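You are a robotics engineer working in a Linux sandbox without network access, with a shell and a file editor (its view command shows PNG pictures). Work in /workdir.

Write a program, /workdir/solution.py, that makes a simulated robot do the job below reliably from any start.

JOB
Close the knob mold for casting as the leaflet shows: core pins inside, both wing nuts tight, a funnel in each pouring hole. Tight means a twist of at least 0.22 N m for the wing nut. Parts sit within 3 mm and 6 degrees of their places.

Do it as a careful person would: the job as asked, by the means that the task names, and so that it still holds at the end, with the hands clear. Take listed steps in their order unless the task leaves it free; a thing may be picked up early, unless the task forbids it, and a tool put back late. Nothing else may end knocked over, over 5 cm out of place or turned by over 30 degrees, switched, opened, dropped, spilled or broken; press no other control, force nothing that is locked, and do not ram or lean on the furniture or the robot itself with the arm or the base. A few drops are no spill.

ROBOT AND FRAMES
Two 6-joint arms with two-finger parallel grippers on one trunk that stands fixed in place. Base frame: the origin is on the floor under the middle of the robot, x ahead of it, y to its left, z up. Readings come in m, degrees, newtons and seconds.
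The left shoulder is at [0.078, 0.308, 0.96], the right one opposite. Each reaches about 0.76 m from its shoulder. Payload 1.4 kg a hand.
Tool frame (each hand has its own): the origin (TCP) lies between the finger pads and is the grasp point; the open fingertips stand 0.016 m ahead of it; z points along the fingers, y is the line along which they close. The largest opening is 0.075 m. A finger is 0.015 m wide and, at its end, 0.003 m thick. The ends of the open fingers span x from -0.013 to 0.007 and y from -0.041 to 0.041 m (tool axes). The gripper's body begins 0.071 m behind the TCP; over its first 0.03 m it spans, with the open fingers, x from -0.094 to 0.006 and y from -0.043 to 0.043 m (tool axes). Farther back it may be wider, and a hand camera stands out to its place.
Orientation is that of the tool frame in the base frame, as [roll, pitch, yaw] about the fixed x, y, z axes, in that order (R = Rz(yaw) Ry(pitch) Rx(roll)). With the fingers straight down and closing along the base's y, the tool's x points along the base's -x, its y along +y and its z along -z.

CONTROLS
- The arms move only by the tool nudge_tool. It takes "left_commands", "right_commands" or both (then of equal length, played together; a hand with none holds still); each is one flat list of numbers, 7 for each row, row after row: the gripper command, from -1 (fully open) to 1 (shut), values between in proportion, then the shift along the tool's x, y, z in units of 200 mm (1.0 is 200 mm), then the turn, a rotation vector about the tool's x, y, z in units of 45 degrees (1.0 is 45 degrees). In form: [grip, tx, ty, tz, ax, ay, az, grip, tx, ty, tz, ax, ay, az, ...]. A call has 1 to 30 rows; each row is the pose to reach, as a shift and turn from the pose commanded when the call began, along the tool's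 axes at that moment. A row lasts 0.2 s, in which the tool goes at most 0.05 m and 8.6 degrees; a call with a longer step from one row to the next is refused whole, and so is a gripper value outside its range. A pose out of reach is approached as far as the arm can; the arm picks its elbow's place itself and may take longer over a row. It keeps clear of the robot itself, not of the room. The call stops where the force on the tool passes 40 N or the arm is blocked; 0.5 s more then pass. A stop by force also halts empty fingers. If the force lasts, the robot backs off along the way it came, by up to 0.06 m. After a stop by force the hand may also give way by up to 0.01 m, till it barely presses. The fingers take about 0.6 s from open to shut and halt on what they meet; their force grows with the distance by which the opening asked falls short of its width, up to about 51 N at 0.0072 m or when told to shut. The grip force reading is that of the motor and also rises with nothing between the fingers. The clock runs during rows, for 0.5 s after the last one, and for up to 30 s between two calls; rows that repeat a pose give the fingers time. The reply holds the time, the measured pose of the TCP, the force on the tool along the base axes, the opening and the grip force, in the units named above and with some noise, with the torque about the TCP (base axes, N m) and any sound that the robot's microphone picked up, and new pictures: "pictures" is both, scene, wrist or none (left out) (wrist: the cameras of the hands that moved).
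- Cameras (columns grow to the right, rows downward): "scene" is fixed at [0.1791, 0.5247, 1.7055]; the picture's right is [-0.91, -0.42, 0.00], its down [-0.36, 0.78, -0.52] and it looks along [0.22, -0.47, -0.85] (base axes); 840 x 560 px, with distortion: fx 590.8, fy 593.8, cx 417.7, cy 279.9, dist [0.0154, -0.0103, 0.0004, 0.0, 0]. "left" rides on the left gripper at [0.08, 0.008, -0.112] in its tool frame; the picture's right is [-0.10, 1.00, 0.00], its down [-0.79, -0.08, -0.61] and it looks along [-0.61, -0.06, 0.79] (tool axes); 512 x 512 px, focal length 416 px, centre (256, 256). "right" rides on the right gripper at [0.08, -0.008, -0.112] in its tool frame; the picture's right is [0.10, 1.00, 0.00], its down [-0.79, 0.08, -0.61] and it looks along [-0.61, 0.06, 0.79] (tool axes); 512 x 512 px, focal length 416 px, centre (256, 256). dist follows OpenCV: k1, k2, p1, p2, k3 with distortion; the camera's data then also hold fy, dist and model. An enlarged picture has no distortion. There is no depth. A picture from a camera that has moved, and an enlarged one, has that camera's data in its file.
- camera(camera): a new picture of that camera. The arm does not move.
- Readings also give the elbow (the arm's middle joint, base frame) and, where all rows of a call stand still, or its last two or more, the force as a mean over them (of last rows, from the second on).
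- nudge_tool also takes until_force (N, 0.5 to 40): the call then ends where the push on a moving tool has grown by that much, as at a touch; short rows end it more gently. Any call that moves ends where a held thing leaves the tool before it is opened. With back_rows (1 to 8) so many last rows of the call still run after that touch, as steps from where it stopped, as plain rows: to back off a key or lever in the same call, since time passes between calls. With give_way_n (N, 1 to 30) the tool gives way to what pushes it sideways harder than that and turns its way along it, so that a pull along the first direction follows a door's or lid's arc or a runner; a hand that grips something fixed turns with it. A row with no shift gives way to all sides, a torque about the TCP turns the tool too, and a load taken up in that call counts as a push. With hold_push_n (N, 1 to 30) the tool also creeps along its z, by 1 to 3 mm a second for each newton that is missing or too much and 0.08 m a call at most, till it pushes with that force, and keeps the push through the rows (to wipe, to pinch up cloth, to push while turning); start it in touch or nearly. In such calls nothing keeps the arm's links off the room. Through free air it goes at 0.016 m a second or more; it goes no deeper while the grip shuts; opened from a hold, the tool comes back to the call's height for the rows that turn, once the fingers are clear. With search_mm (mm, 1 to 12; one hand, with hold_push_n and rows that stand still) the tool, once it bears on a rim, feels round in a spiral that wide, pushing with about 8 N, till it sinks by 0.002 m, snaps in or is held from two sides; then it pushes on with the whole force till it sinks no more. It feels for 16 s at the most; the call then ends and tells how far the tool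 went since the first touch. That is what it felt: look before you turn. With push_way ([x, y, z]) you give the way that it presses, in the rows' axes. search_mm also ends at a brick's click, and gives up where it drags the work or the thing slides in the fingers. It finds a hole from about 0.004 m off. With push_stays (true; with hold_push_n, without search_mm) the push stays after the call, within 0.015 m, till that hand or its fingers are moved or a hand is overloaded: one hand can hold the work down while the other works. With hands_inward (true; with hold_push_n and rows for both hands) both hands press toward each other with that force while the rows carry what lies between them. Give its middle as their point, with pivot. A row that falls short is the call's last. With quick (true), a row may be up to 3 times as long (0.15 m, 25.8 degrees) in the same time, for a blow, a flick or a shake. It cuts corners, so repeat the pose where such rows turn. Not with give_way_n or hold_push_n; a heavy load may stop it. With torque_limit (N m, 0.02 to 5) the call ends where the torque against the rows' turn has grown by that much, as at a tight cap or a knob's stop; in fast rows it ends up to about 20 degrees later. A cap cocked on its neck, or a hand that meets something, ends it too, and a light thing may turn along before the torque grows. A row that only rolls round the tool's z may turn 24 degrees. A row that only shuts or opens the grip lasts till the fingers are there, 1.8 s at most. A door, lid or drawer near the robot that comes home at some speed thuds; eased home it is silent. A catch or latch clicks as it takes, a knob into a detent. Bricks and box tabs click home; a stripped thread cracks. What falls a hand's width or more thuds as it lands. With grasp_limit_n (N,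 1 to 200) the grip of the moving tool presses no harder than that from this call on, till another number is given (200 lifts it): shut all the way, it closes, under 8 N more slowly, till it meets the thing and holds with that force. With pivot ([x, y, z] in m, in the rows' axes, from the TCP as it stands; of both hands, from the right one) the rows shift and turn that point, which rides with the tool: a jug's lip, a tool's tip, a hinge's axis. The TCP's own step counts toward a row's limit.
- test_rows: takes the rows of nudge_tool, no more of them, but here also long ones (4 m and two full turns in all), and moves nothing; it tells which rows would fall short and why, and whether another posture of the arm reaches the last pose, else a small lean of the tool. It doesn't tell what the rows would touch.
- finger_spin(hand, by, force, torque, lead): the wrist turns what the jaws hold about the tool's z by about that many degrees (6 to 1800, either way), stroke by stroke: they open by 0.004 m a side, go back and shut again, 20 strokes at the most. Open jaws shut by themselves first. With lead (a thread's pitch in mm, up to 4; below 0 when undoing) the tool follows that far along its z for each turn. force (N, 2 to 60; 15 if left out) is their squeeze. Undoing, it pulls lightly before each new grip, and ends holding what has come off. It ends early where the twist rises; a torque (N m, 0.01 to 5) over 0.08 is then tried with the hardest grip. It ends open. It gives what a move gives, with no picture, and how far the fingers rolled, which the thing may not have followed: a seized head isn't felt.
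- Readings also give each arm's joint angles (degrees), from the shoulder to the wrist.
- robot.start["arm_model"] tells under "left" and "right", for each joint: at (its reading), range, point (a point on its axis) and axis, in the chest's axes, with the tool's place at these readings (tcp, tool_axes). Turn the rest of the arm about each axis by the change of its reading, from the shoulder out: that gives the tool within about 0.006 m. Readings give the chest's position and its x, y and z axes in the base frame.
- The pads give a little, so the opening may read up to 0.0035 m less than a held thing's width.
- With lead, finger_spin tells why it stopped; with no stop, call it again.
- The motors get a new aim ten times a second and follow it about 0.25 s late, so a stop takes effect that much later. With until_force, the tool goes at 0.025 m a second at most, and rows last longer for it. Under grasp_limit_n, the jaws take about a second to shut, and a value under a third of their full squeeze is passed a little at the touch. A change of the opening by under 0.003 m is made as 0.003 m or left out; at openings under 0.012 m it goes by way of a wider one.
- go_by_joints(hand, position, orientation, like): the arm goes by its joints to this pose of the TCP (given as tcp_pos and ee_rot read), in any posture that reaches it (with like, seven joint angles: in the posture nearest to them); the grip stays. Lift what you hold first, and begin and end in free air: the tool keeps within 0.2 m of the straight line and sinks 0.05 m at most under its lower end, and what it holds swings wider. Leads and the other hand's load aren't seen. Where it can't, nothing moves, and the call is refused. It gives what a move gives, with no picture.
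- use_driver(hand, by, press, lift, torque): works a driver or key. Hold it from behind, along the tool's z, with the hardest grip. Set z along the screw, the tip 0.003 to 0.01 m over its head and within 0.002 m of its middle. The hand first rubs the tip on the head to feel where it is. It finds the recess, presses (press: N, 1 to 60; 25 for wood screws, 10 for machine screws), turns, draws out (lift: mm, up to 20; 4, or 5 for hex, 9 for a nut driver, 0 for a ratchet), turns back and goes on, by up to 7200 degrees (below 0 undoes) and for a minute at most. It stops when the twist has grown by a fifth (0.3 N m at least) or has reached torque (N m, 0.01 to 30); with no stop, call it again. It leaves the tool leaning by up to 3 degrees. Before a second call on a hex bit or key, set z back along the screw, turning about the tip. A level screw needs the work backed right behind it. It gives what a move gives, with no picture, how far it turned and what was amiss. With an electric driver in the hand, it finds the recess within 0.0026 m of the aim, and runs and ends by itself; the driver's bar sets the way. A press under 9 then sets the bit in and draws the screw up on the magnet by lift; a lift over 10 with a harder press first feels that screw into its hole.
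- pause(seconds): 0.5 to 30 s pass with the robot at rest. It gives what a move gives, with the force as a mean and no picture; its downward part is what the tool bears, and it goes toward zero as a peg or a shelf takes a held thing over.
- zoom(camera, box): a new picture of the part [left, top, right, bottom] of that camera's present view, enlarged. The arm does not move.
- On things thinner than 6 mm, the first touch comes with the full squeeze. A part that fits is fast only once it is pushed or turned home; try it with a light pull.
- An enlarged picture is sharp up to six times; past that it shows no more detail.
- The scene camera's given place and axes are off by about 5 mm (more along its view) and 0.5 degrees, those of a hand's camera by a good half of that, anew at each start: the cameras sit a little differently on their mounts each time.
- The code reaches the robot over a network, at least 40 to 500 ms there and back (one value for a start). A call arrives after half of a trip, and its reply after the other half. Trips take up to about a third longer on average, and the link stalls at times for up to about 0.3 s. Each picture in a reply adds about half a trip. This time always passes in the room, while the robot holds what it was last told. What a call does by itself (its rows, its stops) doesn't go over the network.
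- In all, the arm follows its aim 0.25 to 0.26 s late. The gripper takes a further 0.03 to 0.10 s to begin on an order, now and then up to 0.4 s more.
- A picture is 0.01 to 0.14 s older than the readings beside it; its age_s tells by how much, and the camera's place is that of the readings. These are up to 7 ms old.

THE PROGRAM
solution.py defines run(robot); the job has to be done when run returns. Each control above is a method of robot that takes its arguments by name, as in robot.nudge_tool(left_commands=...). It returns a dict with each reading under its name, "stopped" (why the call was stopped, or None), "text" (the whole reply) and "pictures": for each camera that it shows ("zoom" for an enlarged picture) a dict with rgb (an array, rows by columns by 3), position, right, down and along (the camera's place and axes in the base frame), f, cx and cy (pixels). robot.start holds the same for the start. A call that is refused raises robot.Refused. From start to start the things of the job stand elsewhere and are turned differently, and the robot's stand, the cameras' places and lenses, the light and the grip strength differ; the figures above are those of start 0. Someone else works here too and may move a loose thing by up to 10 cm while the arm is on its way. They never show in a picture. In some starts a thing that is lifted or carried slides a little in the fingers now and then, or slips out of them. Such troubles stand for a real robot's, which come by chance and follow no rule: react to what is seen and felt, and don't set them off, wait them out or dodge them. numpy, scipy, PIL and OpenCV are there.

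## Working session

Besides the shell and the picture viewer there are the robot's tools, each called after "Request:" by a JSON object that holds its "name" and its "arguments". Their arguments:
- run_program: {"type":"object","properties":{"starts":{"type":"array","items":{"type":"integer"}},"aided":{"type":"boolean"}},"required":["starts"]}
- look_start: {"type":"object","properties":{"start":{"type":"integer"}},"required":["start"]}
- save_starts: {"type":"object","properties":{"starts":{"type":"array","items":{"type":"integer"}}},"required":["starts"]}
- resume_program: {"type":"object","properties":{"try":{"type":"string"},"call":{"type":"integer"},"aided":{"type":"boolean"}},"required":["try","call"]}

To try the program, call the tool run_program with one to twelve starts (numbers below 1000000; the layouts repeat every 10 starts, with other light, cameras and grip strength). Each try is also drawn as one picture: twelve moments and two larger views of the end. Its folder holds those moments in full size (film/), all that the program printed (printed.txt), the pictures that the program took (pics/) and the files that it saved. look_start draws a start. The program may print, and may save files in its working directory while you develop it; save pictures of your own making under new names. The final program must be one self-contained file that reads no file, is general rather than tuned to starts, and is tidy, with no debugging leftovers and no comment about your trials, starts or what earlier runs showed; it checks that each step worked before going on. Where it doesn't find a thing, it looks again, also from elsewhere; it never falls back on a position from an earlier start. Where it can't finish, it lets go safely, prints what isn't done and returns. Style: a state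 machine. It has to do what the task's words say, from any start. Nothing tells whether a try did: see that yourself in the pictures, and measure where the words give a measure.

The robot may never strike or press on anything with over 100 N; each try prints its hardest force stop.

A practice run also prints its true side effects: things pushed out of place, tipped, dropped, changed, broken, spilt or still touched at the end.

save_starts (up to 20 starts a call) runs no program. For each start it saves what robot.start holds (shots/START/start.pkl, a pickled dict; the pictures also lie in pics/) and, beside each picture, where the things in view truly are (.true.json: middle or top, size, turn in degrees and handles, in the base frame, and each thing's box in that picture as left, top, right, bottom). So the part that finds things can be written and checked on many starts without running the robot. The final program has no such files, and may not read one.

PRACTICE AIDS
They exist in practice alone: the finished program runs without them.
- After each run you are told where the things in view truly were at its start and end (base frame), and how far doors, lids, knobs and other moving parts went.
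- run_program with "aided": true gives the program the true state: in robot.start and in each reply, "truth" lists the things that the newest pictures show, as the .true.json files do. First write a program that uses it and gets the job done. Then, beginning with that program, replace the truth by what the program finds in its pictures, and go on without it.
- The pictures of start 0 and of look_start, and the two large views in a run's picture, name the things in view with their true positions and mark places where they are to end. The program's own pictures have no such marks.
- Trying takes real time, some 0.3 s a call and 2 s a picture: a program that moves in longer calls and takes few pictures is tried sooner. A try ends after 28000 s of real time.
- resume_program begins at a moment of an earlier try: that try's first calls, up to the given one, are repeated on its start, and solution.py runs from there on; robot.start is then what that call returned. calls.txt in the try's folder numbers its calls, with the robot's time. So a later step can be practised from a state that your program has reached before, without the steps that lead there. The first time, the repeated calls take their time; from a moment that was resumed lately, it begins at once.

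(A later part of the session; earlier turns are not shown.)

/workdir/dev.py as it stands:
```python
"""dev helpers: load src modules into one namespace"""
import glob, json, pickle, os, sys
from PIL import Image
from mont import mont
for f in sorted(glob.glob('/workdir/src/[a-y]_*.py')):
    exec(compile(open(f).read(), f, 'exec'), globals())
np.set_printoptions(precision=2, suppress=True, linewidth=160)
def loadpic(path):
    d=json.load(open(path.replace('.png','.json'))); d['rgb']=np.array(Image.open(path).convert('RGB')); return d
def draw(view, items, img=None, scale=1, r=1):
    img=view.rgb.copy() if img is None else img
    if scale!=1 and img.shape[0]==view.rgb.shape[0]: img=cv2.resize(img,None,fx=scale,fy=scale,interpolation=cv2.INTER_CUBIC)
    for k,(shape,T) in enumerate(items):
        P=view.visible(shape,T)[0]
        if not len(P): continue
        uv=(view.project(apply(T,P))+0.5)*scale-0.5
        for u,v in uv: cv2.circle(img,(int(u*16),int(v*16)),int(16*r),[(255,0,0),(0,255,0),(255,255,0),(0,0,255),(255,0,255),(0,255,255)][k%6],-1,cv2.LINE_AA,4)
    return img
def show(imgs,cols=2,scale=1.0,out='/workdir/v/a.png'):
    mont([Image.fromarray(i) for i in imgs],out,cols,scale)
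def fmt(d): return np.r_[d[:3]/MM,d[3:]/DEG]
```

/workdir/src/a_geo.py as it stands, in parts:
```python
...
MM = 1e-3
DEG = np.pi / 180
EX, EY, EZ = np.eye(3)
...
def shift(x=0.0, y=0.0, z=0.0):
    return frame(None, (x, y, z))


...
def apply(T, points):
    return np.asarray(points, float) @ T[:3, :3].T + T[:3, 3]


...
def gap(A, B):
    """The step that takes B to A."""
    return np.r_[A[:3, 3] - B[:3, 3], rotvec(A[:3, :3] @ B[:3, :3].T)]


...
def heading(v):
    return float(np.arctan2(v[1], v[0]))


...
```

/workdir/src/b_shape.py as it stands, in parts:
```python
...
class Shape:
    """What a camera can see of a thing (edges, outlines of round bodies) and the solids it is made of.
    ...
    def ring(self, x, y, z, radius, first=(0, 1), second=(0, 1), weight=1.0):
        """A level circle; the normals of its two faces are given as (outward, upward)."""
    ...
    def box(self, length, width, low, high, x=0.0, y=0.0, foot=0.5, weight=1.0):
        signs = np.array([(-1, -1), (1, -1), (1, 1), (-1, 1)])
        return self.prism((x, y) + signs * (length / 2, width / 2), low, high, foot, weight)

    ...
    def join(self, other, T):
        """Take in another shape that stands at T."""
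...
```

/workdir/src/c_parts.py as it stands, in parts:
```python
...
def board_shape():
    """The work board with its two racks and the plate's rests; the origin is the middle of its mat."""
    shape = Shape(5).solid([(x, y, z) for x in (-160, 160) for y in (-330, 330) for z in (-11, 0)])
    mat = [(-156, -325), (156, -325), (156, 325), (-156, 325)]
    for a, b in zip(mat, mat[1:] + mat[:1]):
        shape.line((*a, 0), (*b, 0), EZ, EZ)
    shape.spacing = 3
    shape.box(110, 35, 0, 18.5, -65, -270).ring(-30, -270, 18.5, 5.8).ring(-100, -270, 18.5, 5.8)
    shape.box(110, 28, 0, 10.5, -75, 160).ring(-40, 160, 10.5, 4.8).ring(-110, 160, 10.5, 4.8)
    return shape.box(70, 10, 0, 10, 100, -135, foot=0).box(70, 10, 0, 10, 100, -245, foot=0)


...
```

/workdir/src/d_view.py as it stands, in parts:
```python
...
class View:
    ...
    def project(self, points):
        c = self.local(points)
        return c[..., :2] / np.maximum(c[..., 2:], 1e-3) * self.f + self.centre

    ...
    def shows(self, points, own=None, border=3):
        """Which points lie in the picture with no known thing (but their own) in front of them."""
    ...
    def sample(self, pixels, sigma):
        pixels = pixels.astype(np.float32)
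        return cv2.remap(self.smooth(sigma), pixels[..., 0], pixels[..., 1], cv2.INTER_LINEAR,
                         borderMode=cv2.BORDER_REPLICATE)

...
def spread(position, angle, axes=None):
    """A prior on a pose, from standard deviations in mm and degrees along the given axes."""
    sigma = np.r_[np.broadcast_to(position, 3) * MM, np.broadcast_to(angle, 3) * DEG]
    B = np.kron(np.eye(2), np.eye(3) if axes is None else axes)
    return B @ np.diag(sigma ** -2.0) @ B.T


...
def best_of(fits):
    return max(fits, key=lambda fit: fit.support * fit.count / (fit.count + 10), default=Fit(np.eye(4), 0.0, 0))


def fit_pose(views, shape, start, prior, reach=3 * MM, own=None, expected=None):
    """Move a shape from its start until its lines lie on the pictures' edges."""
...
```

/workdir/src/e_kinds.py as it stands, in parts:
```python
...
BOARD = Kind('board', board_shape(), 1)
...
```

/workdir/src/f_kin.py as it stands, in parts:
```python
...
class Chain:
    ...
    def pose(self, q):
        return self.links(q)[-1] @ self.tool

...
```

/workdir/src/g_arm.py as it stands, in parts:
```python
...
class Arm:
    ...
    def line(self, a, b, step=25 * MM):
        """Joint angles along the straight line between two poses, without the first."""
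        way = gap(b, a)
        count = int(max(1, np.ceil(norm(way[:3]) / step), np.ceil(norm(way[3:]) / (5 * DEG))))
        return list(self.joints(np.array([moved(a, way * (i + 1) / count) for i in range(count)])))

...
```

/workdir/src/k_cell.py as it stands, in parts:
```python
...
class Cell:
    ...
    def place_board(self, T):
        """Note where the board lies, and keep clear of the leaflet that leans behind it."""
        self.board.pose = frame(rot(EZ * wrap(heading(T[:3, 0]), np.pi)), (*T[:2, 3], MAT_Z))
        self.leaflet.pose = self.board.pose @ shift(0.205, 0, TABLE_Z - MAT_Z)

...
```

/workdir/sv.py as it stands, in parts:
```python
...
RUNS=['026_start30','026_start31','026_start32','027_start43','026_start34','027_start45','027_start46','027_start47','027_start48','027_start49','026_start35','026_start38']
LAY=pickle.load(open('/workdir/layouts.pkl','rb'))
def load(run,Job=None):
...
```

```bash
cd /workdir; python3 -c "
import pickle,numpy as np
L=pickle.load(open('layouts.pkl','rb'))
for i in range(10):
    b=[e for e in L[i] if 'base' in e['name']][0]['centre']
    print(i,np.round(b[:2],3),' '.join('%s(%d,%d,%d|%d,%d)'%(e['name'].split()[-1][:4] if 'half' not in e['name'] else e['name'][:4],(e['centre'][0]-b[0])*1000,(e['centre'][1]-b[1])*1000,e['centre'][2]*1000-751,e['yaw'],e['tilt']) for e in L[i] if any(w in e['name'] for w in ('half','pin','nut','funnel','plate','base')) and 'rack' not in e['name'] and 'rest' not in e['name']))
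print(sorted({e['name'] for l in range(10) for e in L[l]}))
"
```

```text
0 [0.525 0.035] pink(-138,-67,14|-30,0) teal(141,238,14|137,0) plat(109,-190,15|-90,0) pin(-148,95,15|-135,0) funn(-111,-239,22|139,0) pin(97,-18,15|-171,0) funn(-157,-312,11|20,0) nut(-124,23,8|171,90) nut(46,141,8|177,90) base(0,0,44|-90,0)
1 [0.525 0.035] pink(-121,-34,14|25,0) teal(140,9,14|-144,0) plat(109,-190,15|-90,0) pin(118,94,15|164,0) funn(-162,-329,11|123,0) pin(35,204,15|-106,0) funn(13,-320,22|-127,0) nut(-123,-270,8|-90,90) nut(-141,56,8|-4,90) base(0,0,44|-90,0)
2 [0.525 0.085] pink(-114,258,14|24,0) teal(115,-9,14|-86,0) plat(109,-190,15|-90,0) pin(-18,204,15|-55,0) funn(-162,15,11|158,0) pin(-142,-99,15|-57,0) funn(42,-261,22|-63,0) nut(-136,-157,8|-121,90) nut(-145,-224,8|-114,90) base(0,0,44|-90,0)
3 [0.425 0.085] pink(-117,302,14|-128,0) teal(71,232,14|50,0) plat(110,-190,15|-90,0) pin(-109,-8,15|-64,0) funn(46,-261,22|168,0) pin(-115,-67,15|14,0) funn(-92,-350,1|-27,70) nut(-101,68,8|-154,90) nut(185,-16,0|-59,0) base(0,0,44|-90,0)
4 [0.475 0.035] pink(33,205,14|98,0) teal(156,179,14|-88,0) plat(109,-190,15|-90,0) pin(82,295,15|20,0) funn(-94,-322,22|-21,0) pin(-55,276,15|-153,0) funn(-80,-63,22|-61,0) nut(-131,12,8|87,90) nut(94,-32,8|-40,90) base(0,0,44|-90,0)
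5 [0.525 0.035] pink(-137,79,14|0,0) teal(-70,280,14|-128,0) plat(109,-190,15|-90,0) pin(-129,-103,15|50,0) funn(-131,-280,22|-17,0) pin(-119,-66,15|-24,0) funn(-86,-3,22|-125,0) nut(123,-58,8|28,90) nut(-160,-6,0|-24,109) base(0,0,44|-90,0)
6 [0.425 0.185] pink(33,203,14|126,0) teal(147,60,14|73,0) plat(110,-190,15|-90,0) pin(105,298,15|121,0) funn(19,-248,22|97,0) pin(29,316,15|146,0) funn(-15,-320,22|-102,0) nut(-95,-31,8|-79,90) nut(-157,23,-1|25,81) base(0,0,44|-90,0)
7 [0.375 0.085] pink(-130,229,14|51,0) teal(132,287,14|-13,0) plat(109,-190,15|-90,0) pin(41,225,15|-25,0) funn(12,-306,22|-106,0) pin(-133,45,15|-57,0) funn(-159,-57,11|160,0) nut(-71,-216,8|-162,90) nut(-103,-1,8|-11,90) base(0,0,44|-90,0)
8 [0.375 0.185] pink(-91,291,14|-120,0) teal(49,223,14|177,0) plat(109,-190,15|-90,0) pin(198,161,-5|89,90) funn(177,-173,11|79,0) pin(92,38,15|-44,0) funn(178,-260,11|-5,0) nut(-38,-183,8|61,90) nut(43,-235,8|-9,90) base(0,0,44|-90,0)
9 [0.425 0.035] pink(-9,326,14|-178,0) teal(142,120,14|90,0) plat(110,-190,15|-90,0) pin(79,-66,15|89,0) funn(-39,-165,22|-165,0) pin(82,112,15|-50,0) funn(-176,-291,1|93,70) nut(12,-157,8|-98,90) nut(-83,-27,8|31,90) base(0,0,44|-90,0)
['clamp base', 'clamp plate', 'core pin', 'green t-shirt', 'mold leaflet', 'mold project board', 'pink mold half', 'purple t-shirt', 'shirt basket', 'small funnel', 'teal mold half', 'wing nut']
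```

View /workdir/start0/pics/000_scene.png

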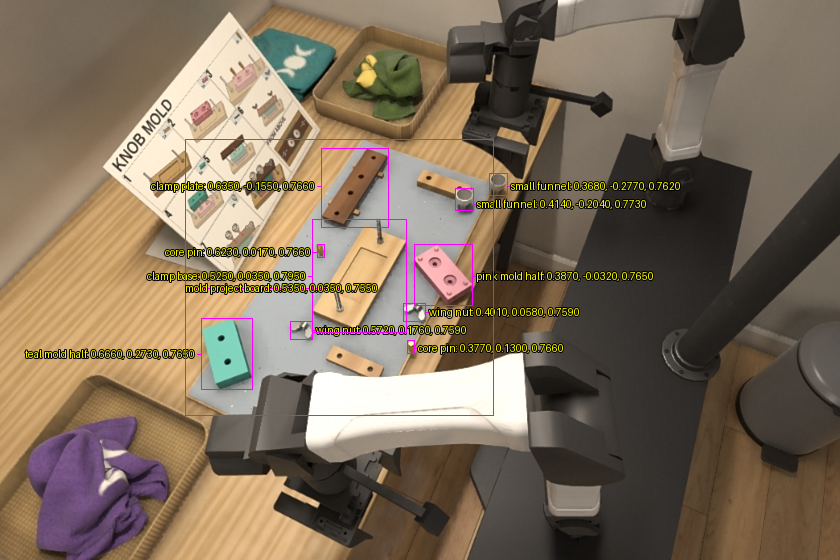

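```bash
cd /workdir; cat > t.py <<'E'
from sv import *
cell,views,true=load(RUNS[5],Finder)
cell.place_board(cell.board.pose@shift(0.01))
show([draw(v,[(BOARD.shape,cell.board.pose)],r=0.6) for v in views],4,0.9)
E
OMP_NUM_THREADS=1 python3 t.py && echo ok
```

```text
ok
```

View /workdir/v/a.png

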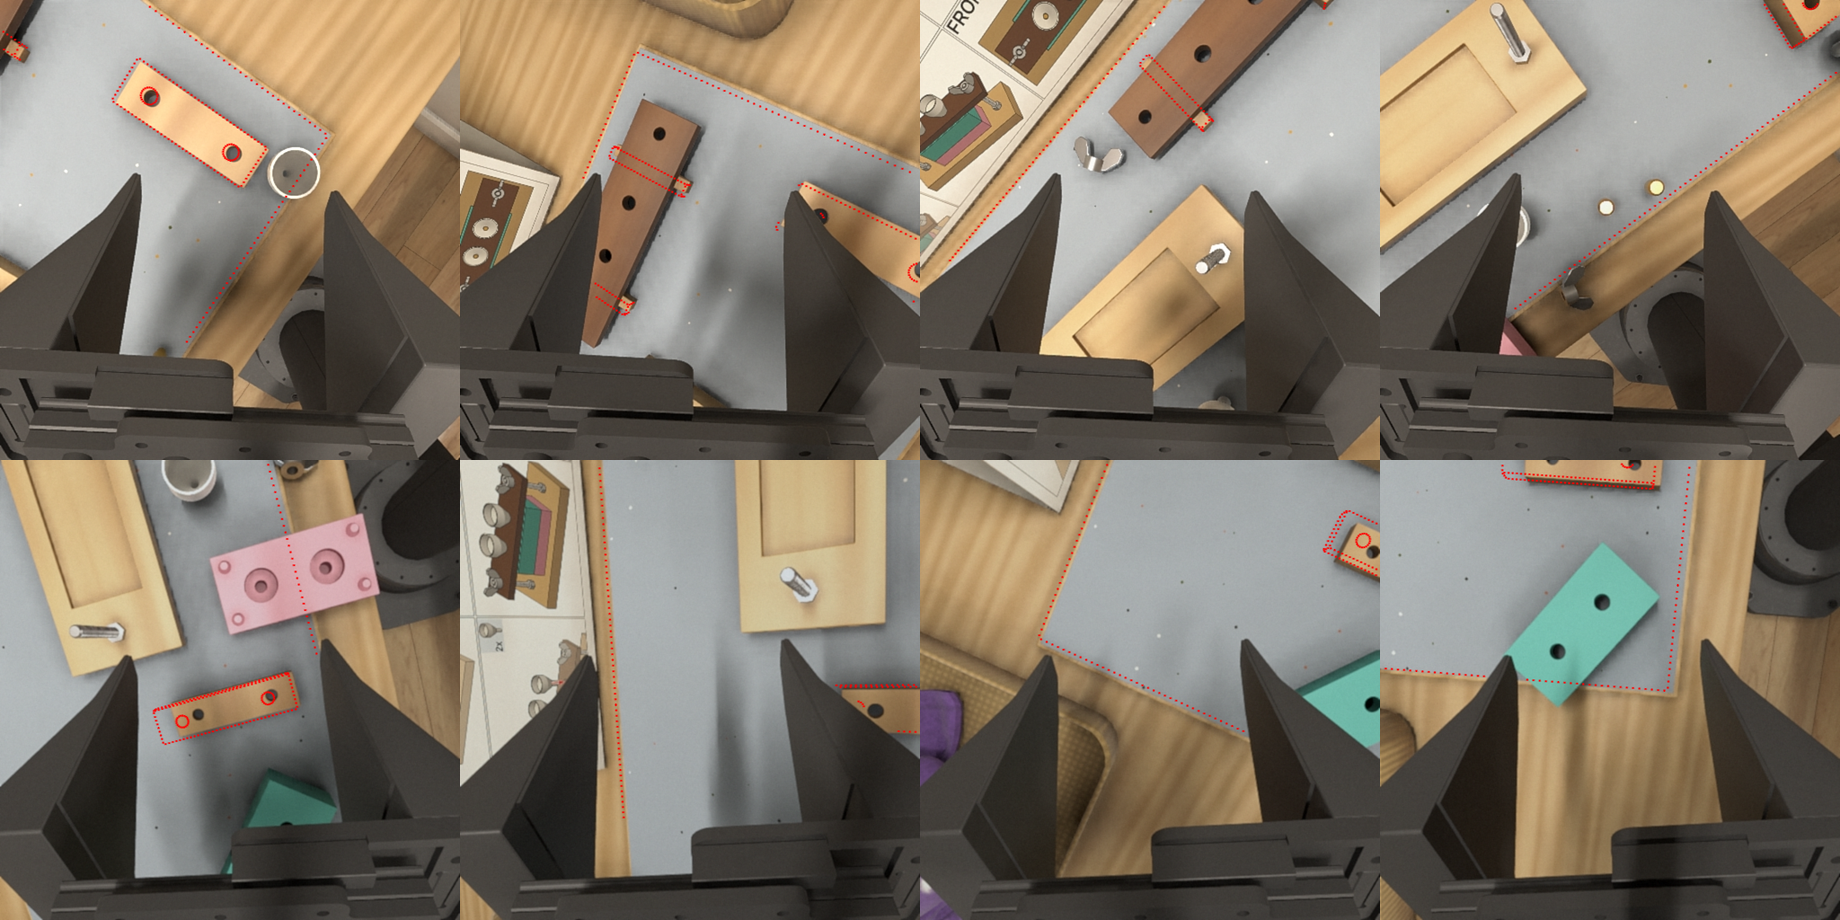

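```bash
cd /workdir; cat > t.py <<'E'
from sv import *
for i in range(10):
    L=LAY[i]; b=[e for e in L if 'base' in e['name']][0]['centre']
    print(i,[(e['name'][-7:],((np.array(e['centre'])-[b[0]+.01,b[1],0])*1000).round().astype(int).tolist(),(np.array(e['size'])*1000).round().astype(int).tolist(),e['yaw'],e['tilt']) for e in L if 'leaflet' in e['name']])
# parts of the board, each fitted by itself
parts={'pinrack':Shape(3).box(100,28,0,10.5,-80,160).ring(-50,160,10.5,4.8).ring(-110,160,10.5,4.8),
 'funrack':Shape(3).box(110,35,0,18.5,-65,-270).ring(-30,-270,18.5,5.8).ring(-100,-270,18.5,5.8)}
for run in RUNS[:10]:
    cell,views,true=load(run,Finder); cell.place_board(cell.board.pose@shift(0.01)); out=[]
    for n,s in parts.items():
        f=best_of(fit_pose([v],s,cell.board.pose,spread((10,10,.1),(.1,.1,.1)),8*MM) for v in views)
        out.append('%s %.2f %s'%(n,f.support,fmt(gap(f.pose,cell.board.pose))[:2]))
    print(run,out,'heading %.1f'%(heading(cell.board.pose[:3,0])/DEG))
E
OMP_NUM_THREADS=1 python3 t.py
```

```text
0 []
1 []
2 []
3 []
4 []
5 []
6 []
7 [('leaflet', [306, -101, 873], [420, 193, 265], -82.0, 0)]
8 [('leaflet', [308, 53, 873], [420, 193, 265], -91.0, 0)]
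9 [('leaflet', [286, 85, 873], [420, 193, 265], -92.0, 0)]
026_start30 ['pinrack 1.00 [-4.33 -0.7 ]', 'funrack 0.87 [-3.08 -0.56]'] heading 2.1
026_start31 ['pinrack 1.00 [-2.89  1.78]', 'funrack 0.99 [-0.5  -3.45]'] heading 0.8
026_start32 ['pinrack 1.00 [-1.2  -1.73]', 'funrack 0.95 [-0.05 -0.88]'] heading -1.0
027_start43 ['pinrack 0.97 [-3.12 -1.3 ]', 'funrack 0.75 [-4.77 -0.41]'] heading -1.2
026_start34 ['pinrack 0.92 [-3.89 -1.59]', 'funrack 1.00 [-2.76 -2.63]'] heading 0.6
027_start45 ['pinrack 0.93 [-5.09  1.59]', 'funrack 0.91 [-2.49 -0.09]'] heading 1.0
027_start46 ['pinrack 0.97 [-0.68  3.48]', 'funrack 1.00 [-1.47 -3.61]'] heading -0.0
027_start47 ['pinrack 0.90 [-4.9  -1.84]', 'funrack 0.96 [-3.63 -2.33]'] heading 2.5
027_start48 ['pinrack 1.00 [-4.86  3.93]', 'funrack 0.99 [-3.83 -2.55]'] heading 0.2
027_start49 ['pinrack 0.95 [-6.05 -2.07]', 'funrack 0.92 [-2.81 -0.83]'] heading 1.2
```

```bash
cd /workdir; cat > t.py <<'E'
from sv import *
for i in range(20):
    L={}
    for f in glob.glob(f'/workdir/shots/{i}/pics/*.true.json'):
        d=json.load(open(f)); d=d if isinstance(d,list) else d.get('things',d)
        for e in d: L[e['name']]=e
    b=[e for e in LAY[i%10] if 'base' in e['name']][0]['centre']
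    if 'mold leaflet' in L: e=L['mold leaflet']; print(i,((np.array(e['centre'])-[b[0]+.01,b[1],0])*1000).round().astype(int).tolist(),e['yaw'])
e=L['mold project board']; print(e)
mats=[]
for run in RUNS[:10]:
    cell,views,true=load(run,Finder); cell.place_board(cell.board.pose@shift(0.007)); out=[]
    best=[]
    for a,b in ((156,325),(157,327),(158,328),(159,329),(160,330)):
        s=Shape(5); mat=[(-a,-b),(a,-b),(a,b),(-a,b)]
        for p,q in zip(mat,mat[1:]+mat[:1]): s.line((*p,0),(*q,0),EZ,EZ)
        s.spacing=3; s.box(100,28,0,10.5,-80,160).ring(-50,160,10.5,4.8).ring(-110,160,10.5,4.8).box(110,35,0,18.5,-65,-270).ring(-30,-270,18.5,5.8).ring(-100,-270,18.5,5.8)
        f=fit_pose(views,s,cell.board.pose,spread((10,10,1),(.2,.2,2)),8*MM); best.append('%.2f %s'%(f.support,fmt(gap(f.pose,cell.board.pose))[[0,1,5]].round(1)))
    print(run,*best)
E
OMP_NUM_THREADS=1 python3 t.py
```

```text
7 [306, -101, 873] -82.0
8 [308, 53, 873] -91.0
17 [306, -101, 873] -82.0
18 [308, 53, 873] -91.0
19 [286, 85, 873] -92.0
{'name': 'mold project board', 'centre': [0.435, 0.035, 0.755], 'size': [0.66, 0.32, 0.03], 'yaw': -90.0, 'tilt': 0, 'foot_top_z': [0.74, 0.77], 'box': [0, 0, 512, 352]}
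026_start30 0.52 [-1.3 -0.4  0.3] 0.61 [-0.8 -0.2  0.2] 0.63 [-0.8 -0.2  0.1] 0.67 [-0.6 -0.2  0.1] 0.65 [-0.4  0.1  0.1]
026_start31 0.59 [ 1.3 -1.7  0.3] 0.59 [ 0.6 -1.4  0.4] 0.67 [ 1.  -1.1  0.3] 0.65 [ 1.3 -1.3  0.3] 0.60 [ 1.9 -1.9  0.3]
026_start32 0.57 [-0.1 -1.7 -0. ] 0.59 [ 0.3 -1.6 -0. ] 0.58 [ 0.6 -2.  -0.2] 0.59 [ 0.3 -1.4  0.1] 0.54 [ 0.9 -1.6 -0.1]
027_start43 0.60 [-0.5 -1.4 -0.2] 0.67 [-0.1 -0.4 -0.2] 0.70 [-0.7 -0.9 -0.1] 0.73 [-0.3 -0.9 -0.2] 0.79 [-0.5 -0.4 -0.1]
026_start34 0.56 [ 0.1 -1.8  0.1] 0.57 [-1.2 -1.4  0.4] 0.71 [-0.8 -1.7  0.3] 0.68 [-0.2 -1.5  0.2] 0.60 [-0.1 -1.9 -0. ]
027_start45 0.52 [ 0.2 -0.5  0.1] 0.56 [-0.  -1.   0.2] 0.61 [ 0.1 -0.3  0.2] 0.71 [ 0.3 -0.5  0.1] 0.70 [ 0.4 -0.3  0.2]
027_start46 0.48 [ 0.7 -0.2  0.2] 0.48 [ 0.5 -0.3  0. ] 0.59 [ 1.4 -0.6 -0.1] 0.66 [ 1.9 -0.6 -0.1] 0.60 [ 2.  -0.1 -0.1]
027_start47 0.54 [-1.2 -1.   0.2] 0.63 [-1.2 -1.1  0.1] 0.66 [-0.6 -1.4  0.1] 0.62 [-1.4 -1.   0.2] 0.73 [-1.  -1.3  0.1]
027_start48 0.48 [-0.4  1.   0.3] 0.48 [-1.  -1.7  0.2] 0.50 [-0.8 -0.3  0.2] 0.54 [-1.4  2.1  0.1] 0.59 [-1.   2.1  0.1]
027_start49 0.45 [-1.7 -0.9  0.5] 0.59 [-1.5 -1.   0.5] 0.63 [-1.  -1.2  0.4] 0.60 [-1.1 -1.3  0.3] 0.63 [-1.5 -0.9  0.5]
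```

```bash
cd /workdir; sed -i 's/mat = \[(-156, -325), (156, -325), (156, 325), (-156, 325)\]/mat = [(-159, -329), (159, -329), (159, 329), (-159, 329)]/; s/shape.box(110, 28, 0, 10.5, -75, 160).ring(-40, 160, 10.5, 4.8)/shape.box(100, 28, 0, 10.5, -80, 160).ring(-50, 160, 10.5, 4.8)/' src/c_parts.py
cat > t.py <<'E'
from sv import *
ims=[]
for run in RUNS[:10]:
    cell,views,true=load(run,Finder); cell.place_board(cell.board.pose@shift(0.007))
    X,Y=np.meshgrid(np.arange(0.30,0.10,-0.001),np.arange(0.4,-0.4,-0.001),indexing='ij')
    P=apply(cell.board.pose,np.c_[X.ravel(),Y.ravel(),np.full(X.size,-0.011)]); img=np.zeros((X.size,3)); 
    for v in views:
        s=v.shows(P); c=v.sample(v.project(P).reshape(*X.shape,2),0.8).reshape(-1,3); img[s]=c[s]
    img=img.reshape(*X.shape,3).astype(np.uint8).copy()
    for x in (170,200): cv2.line(img,(0,300-x),(799,300-x),(255,0,0),1)
    ims.append(img)
show(ims,2,1.0)
E
OMP_NUM_THREADS=1 python3 t.py && echo ok
```

```text
ok
```

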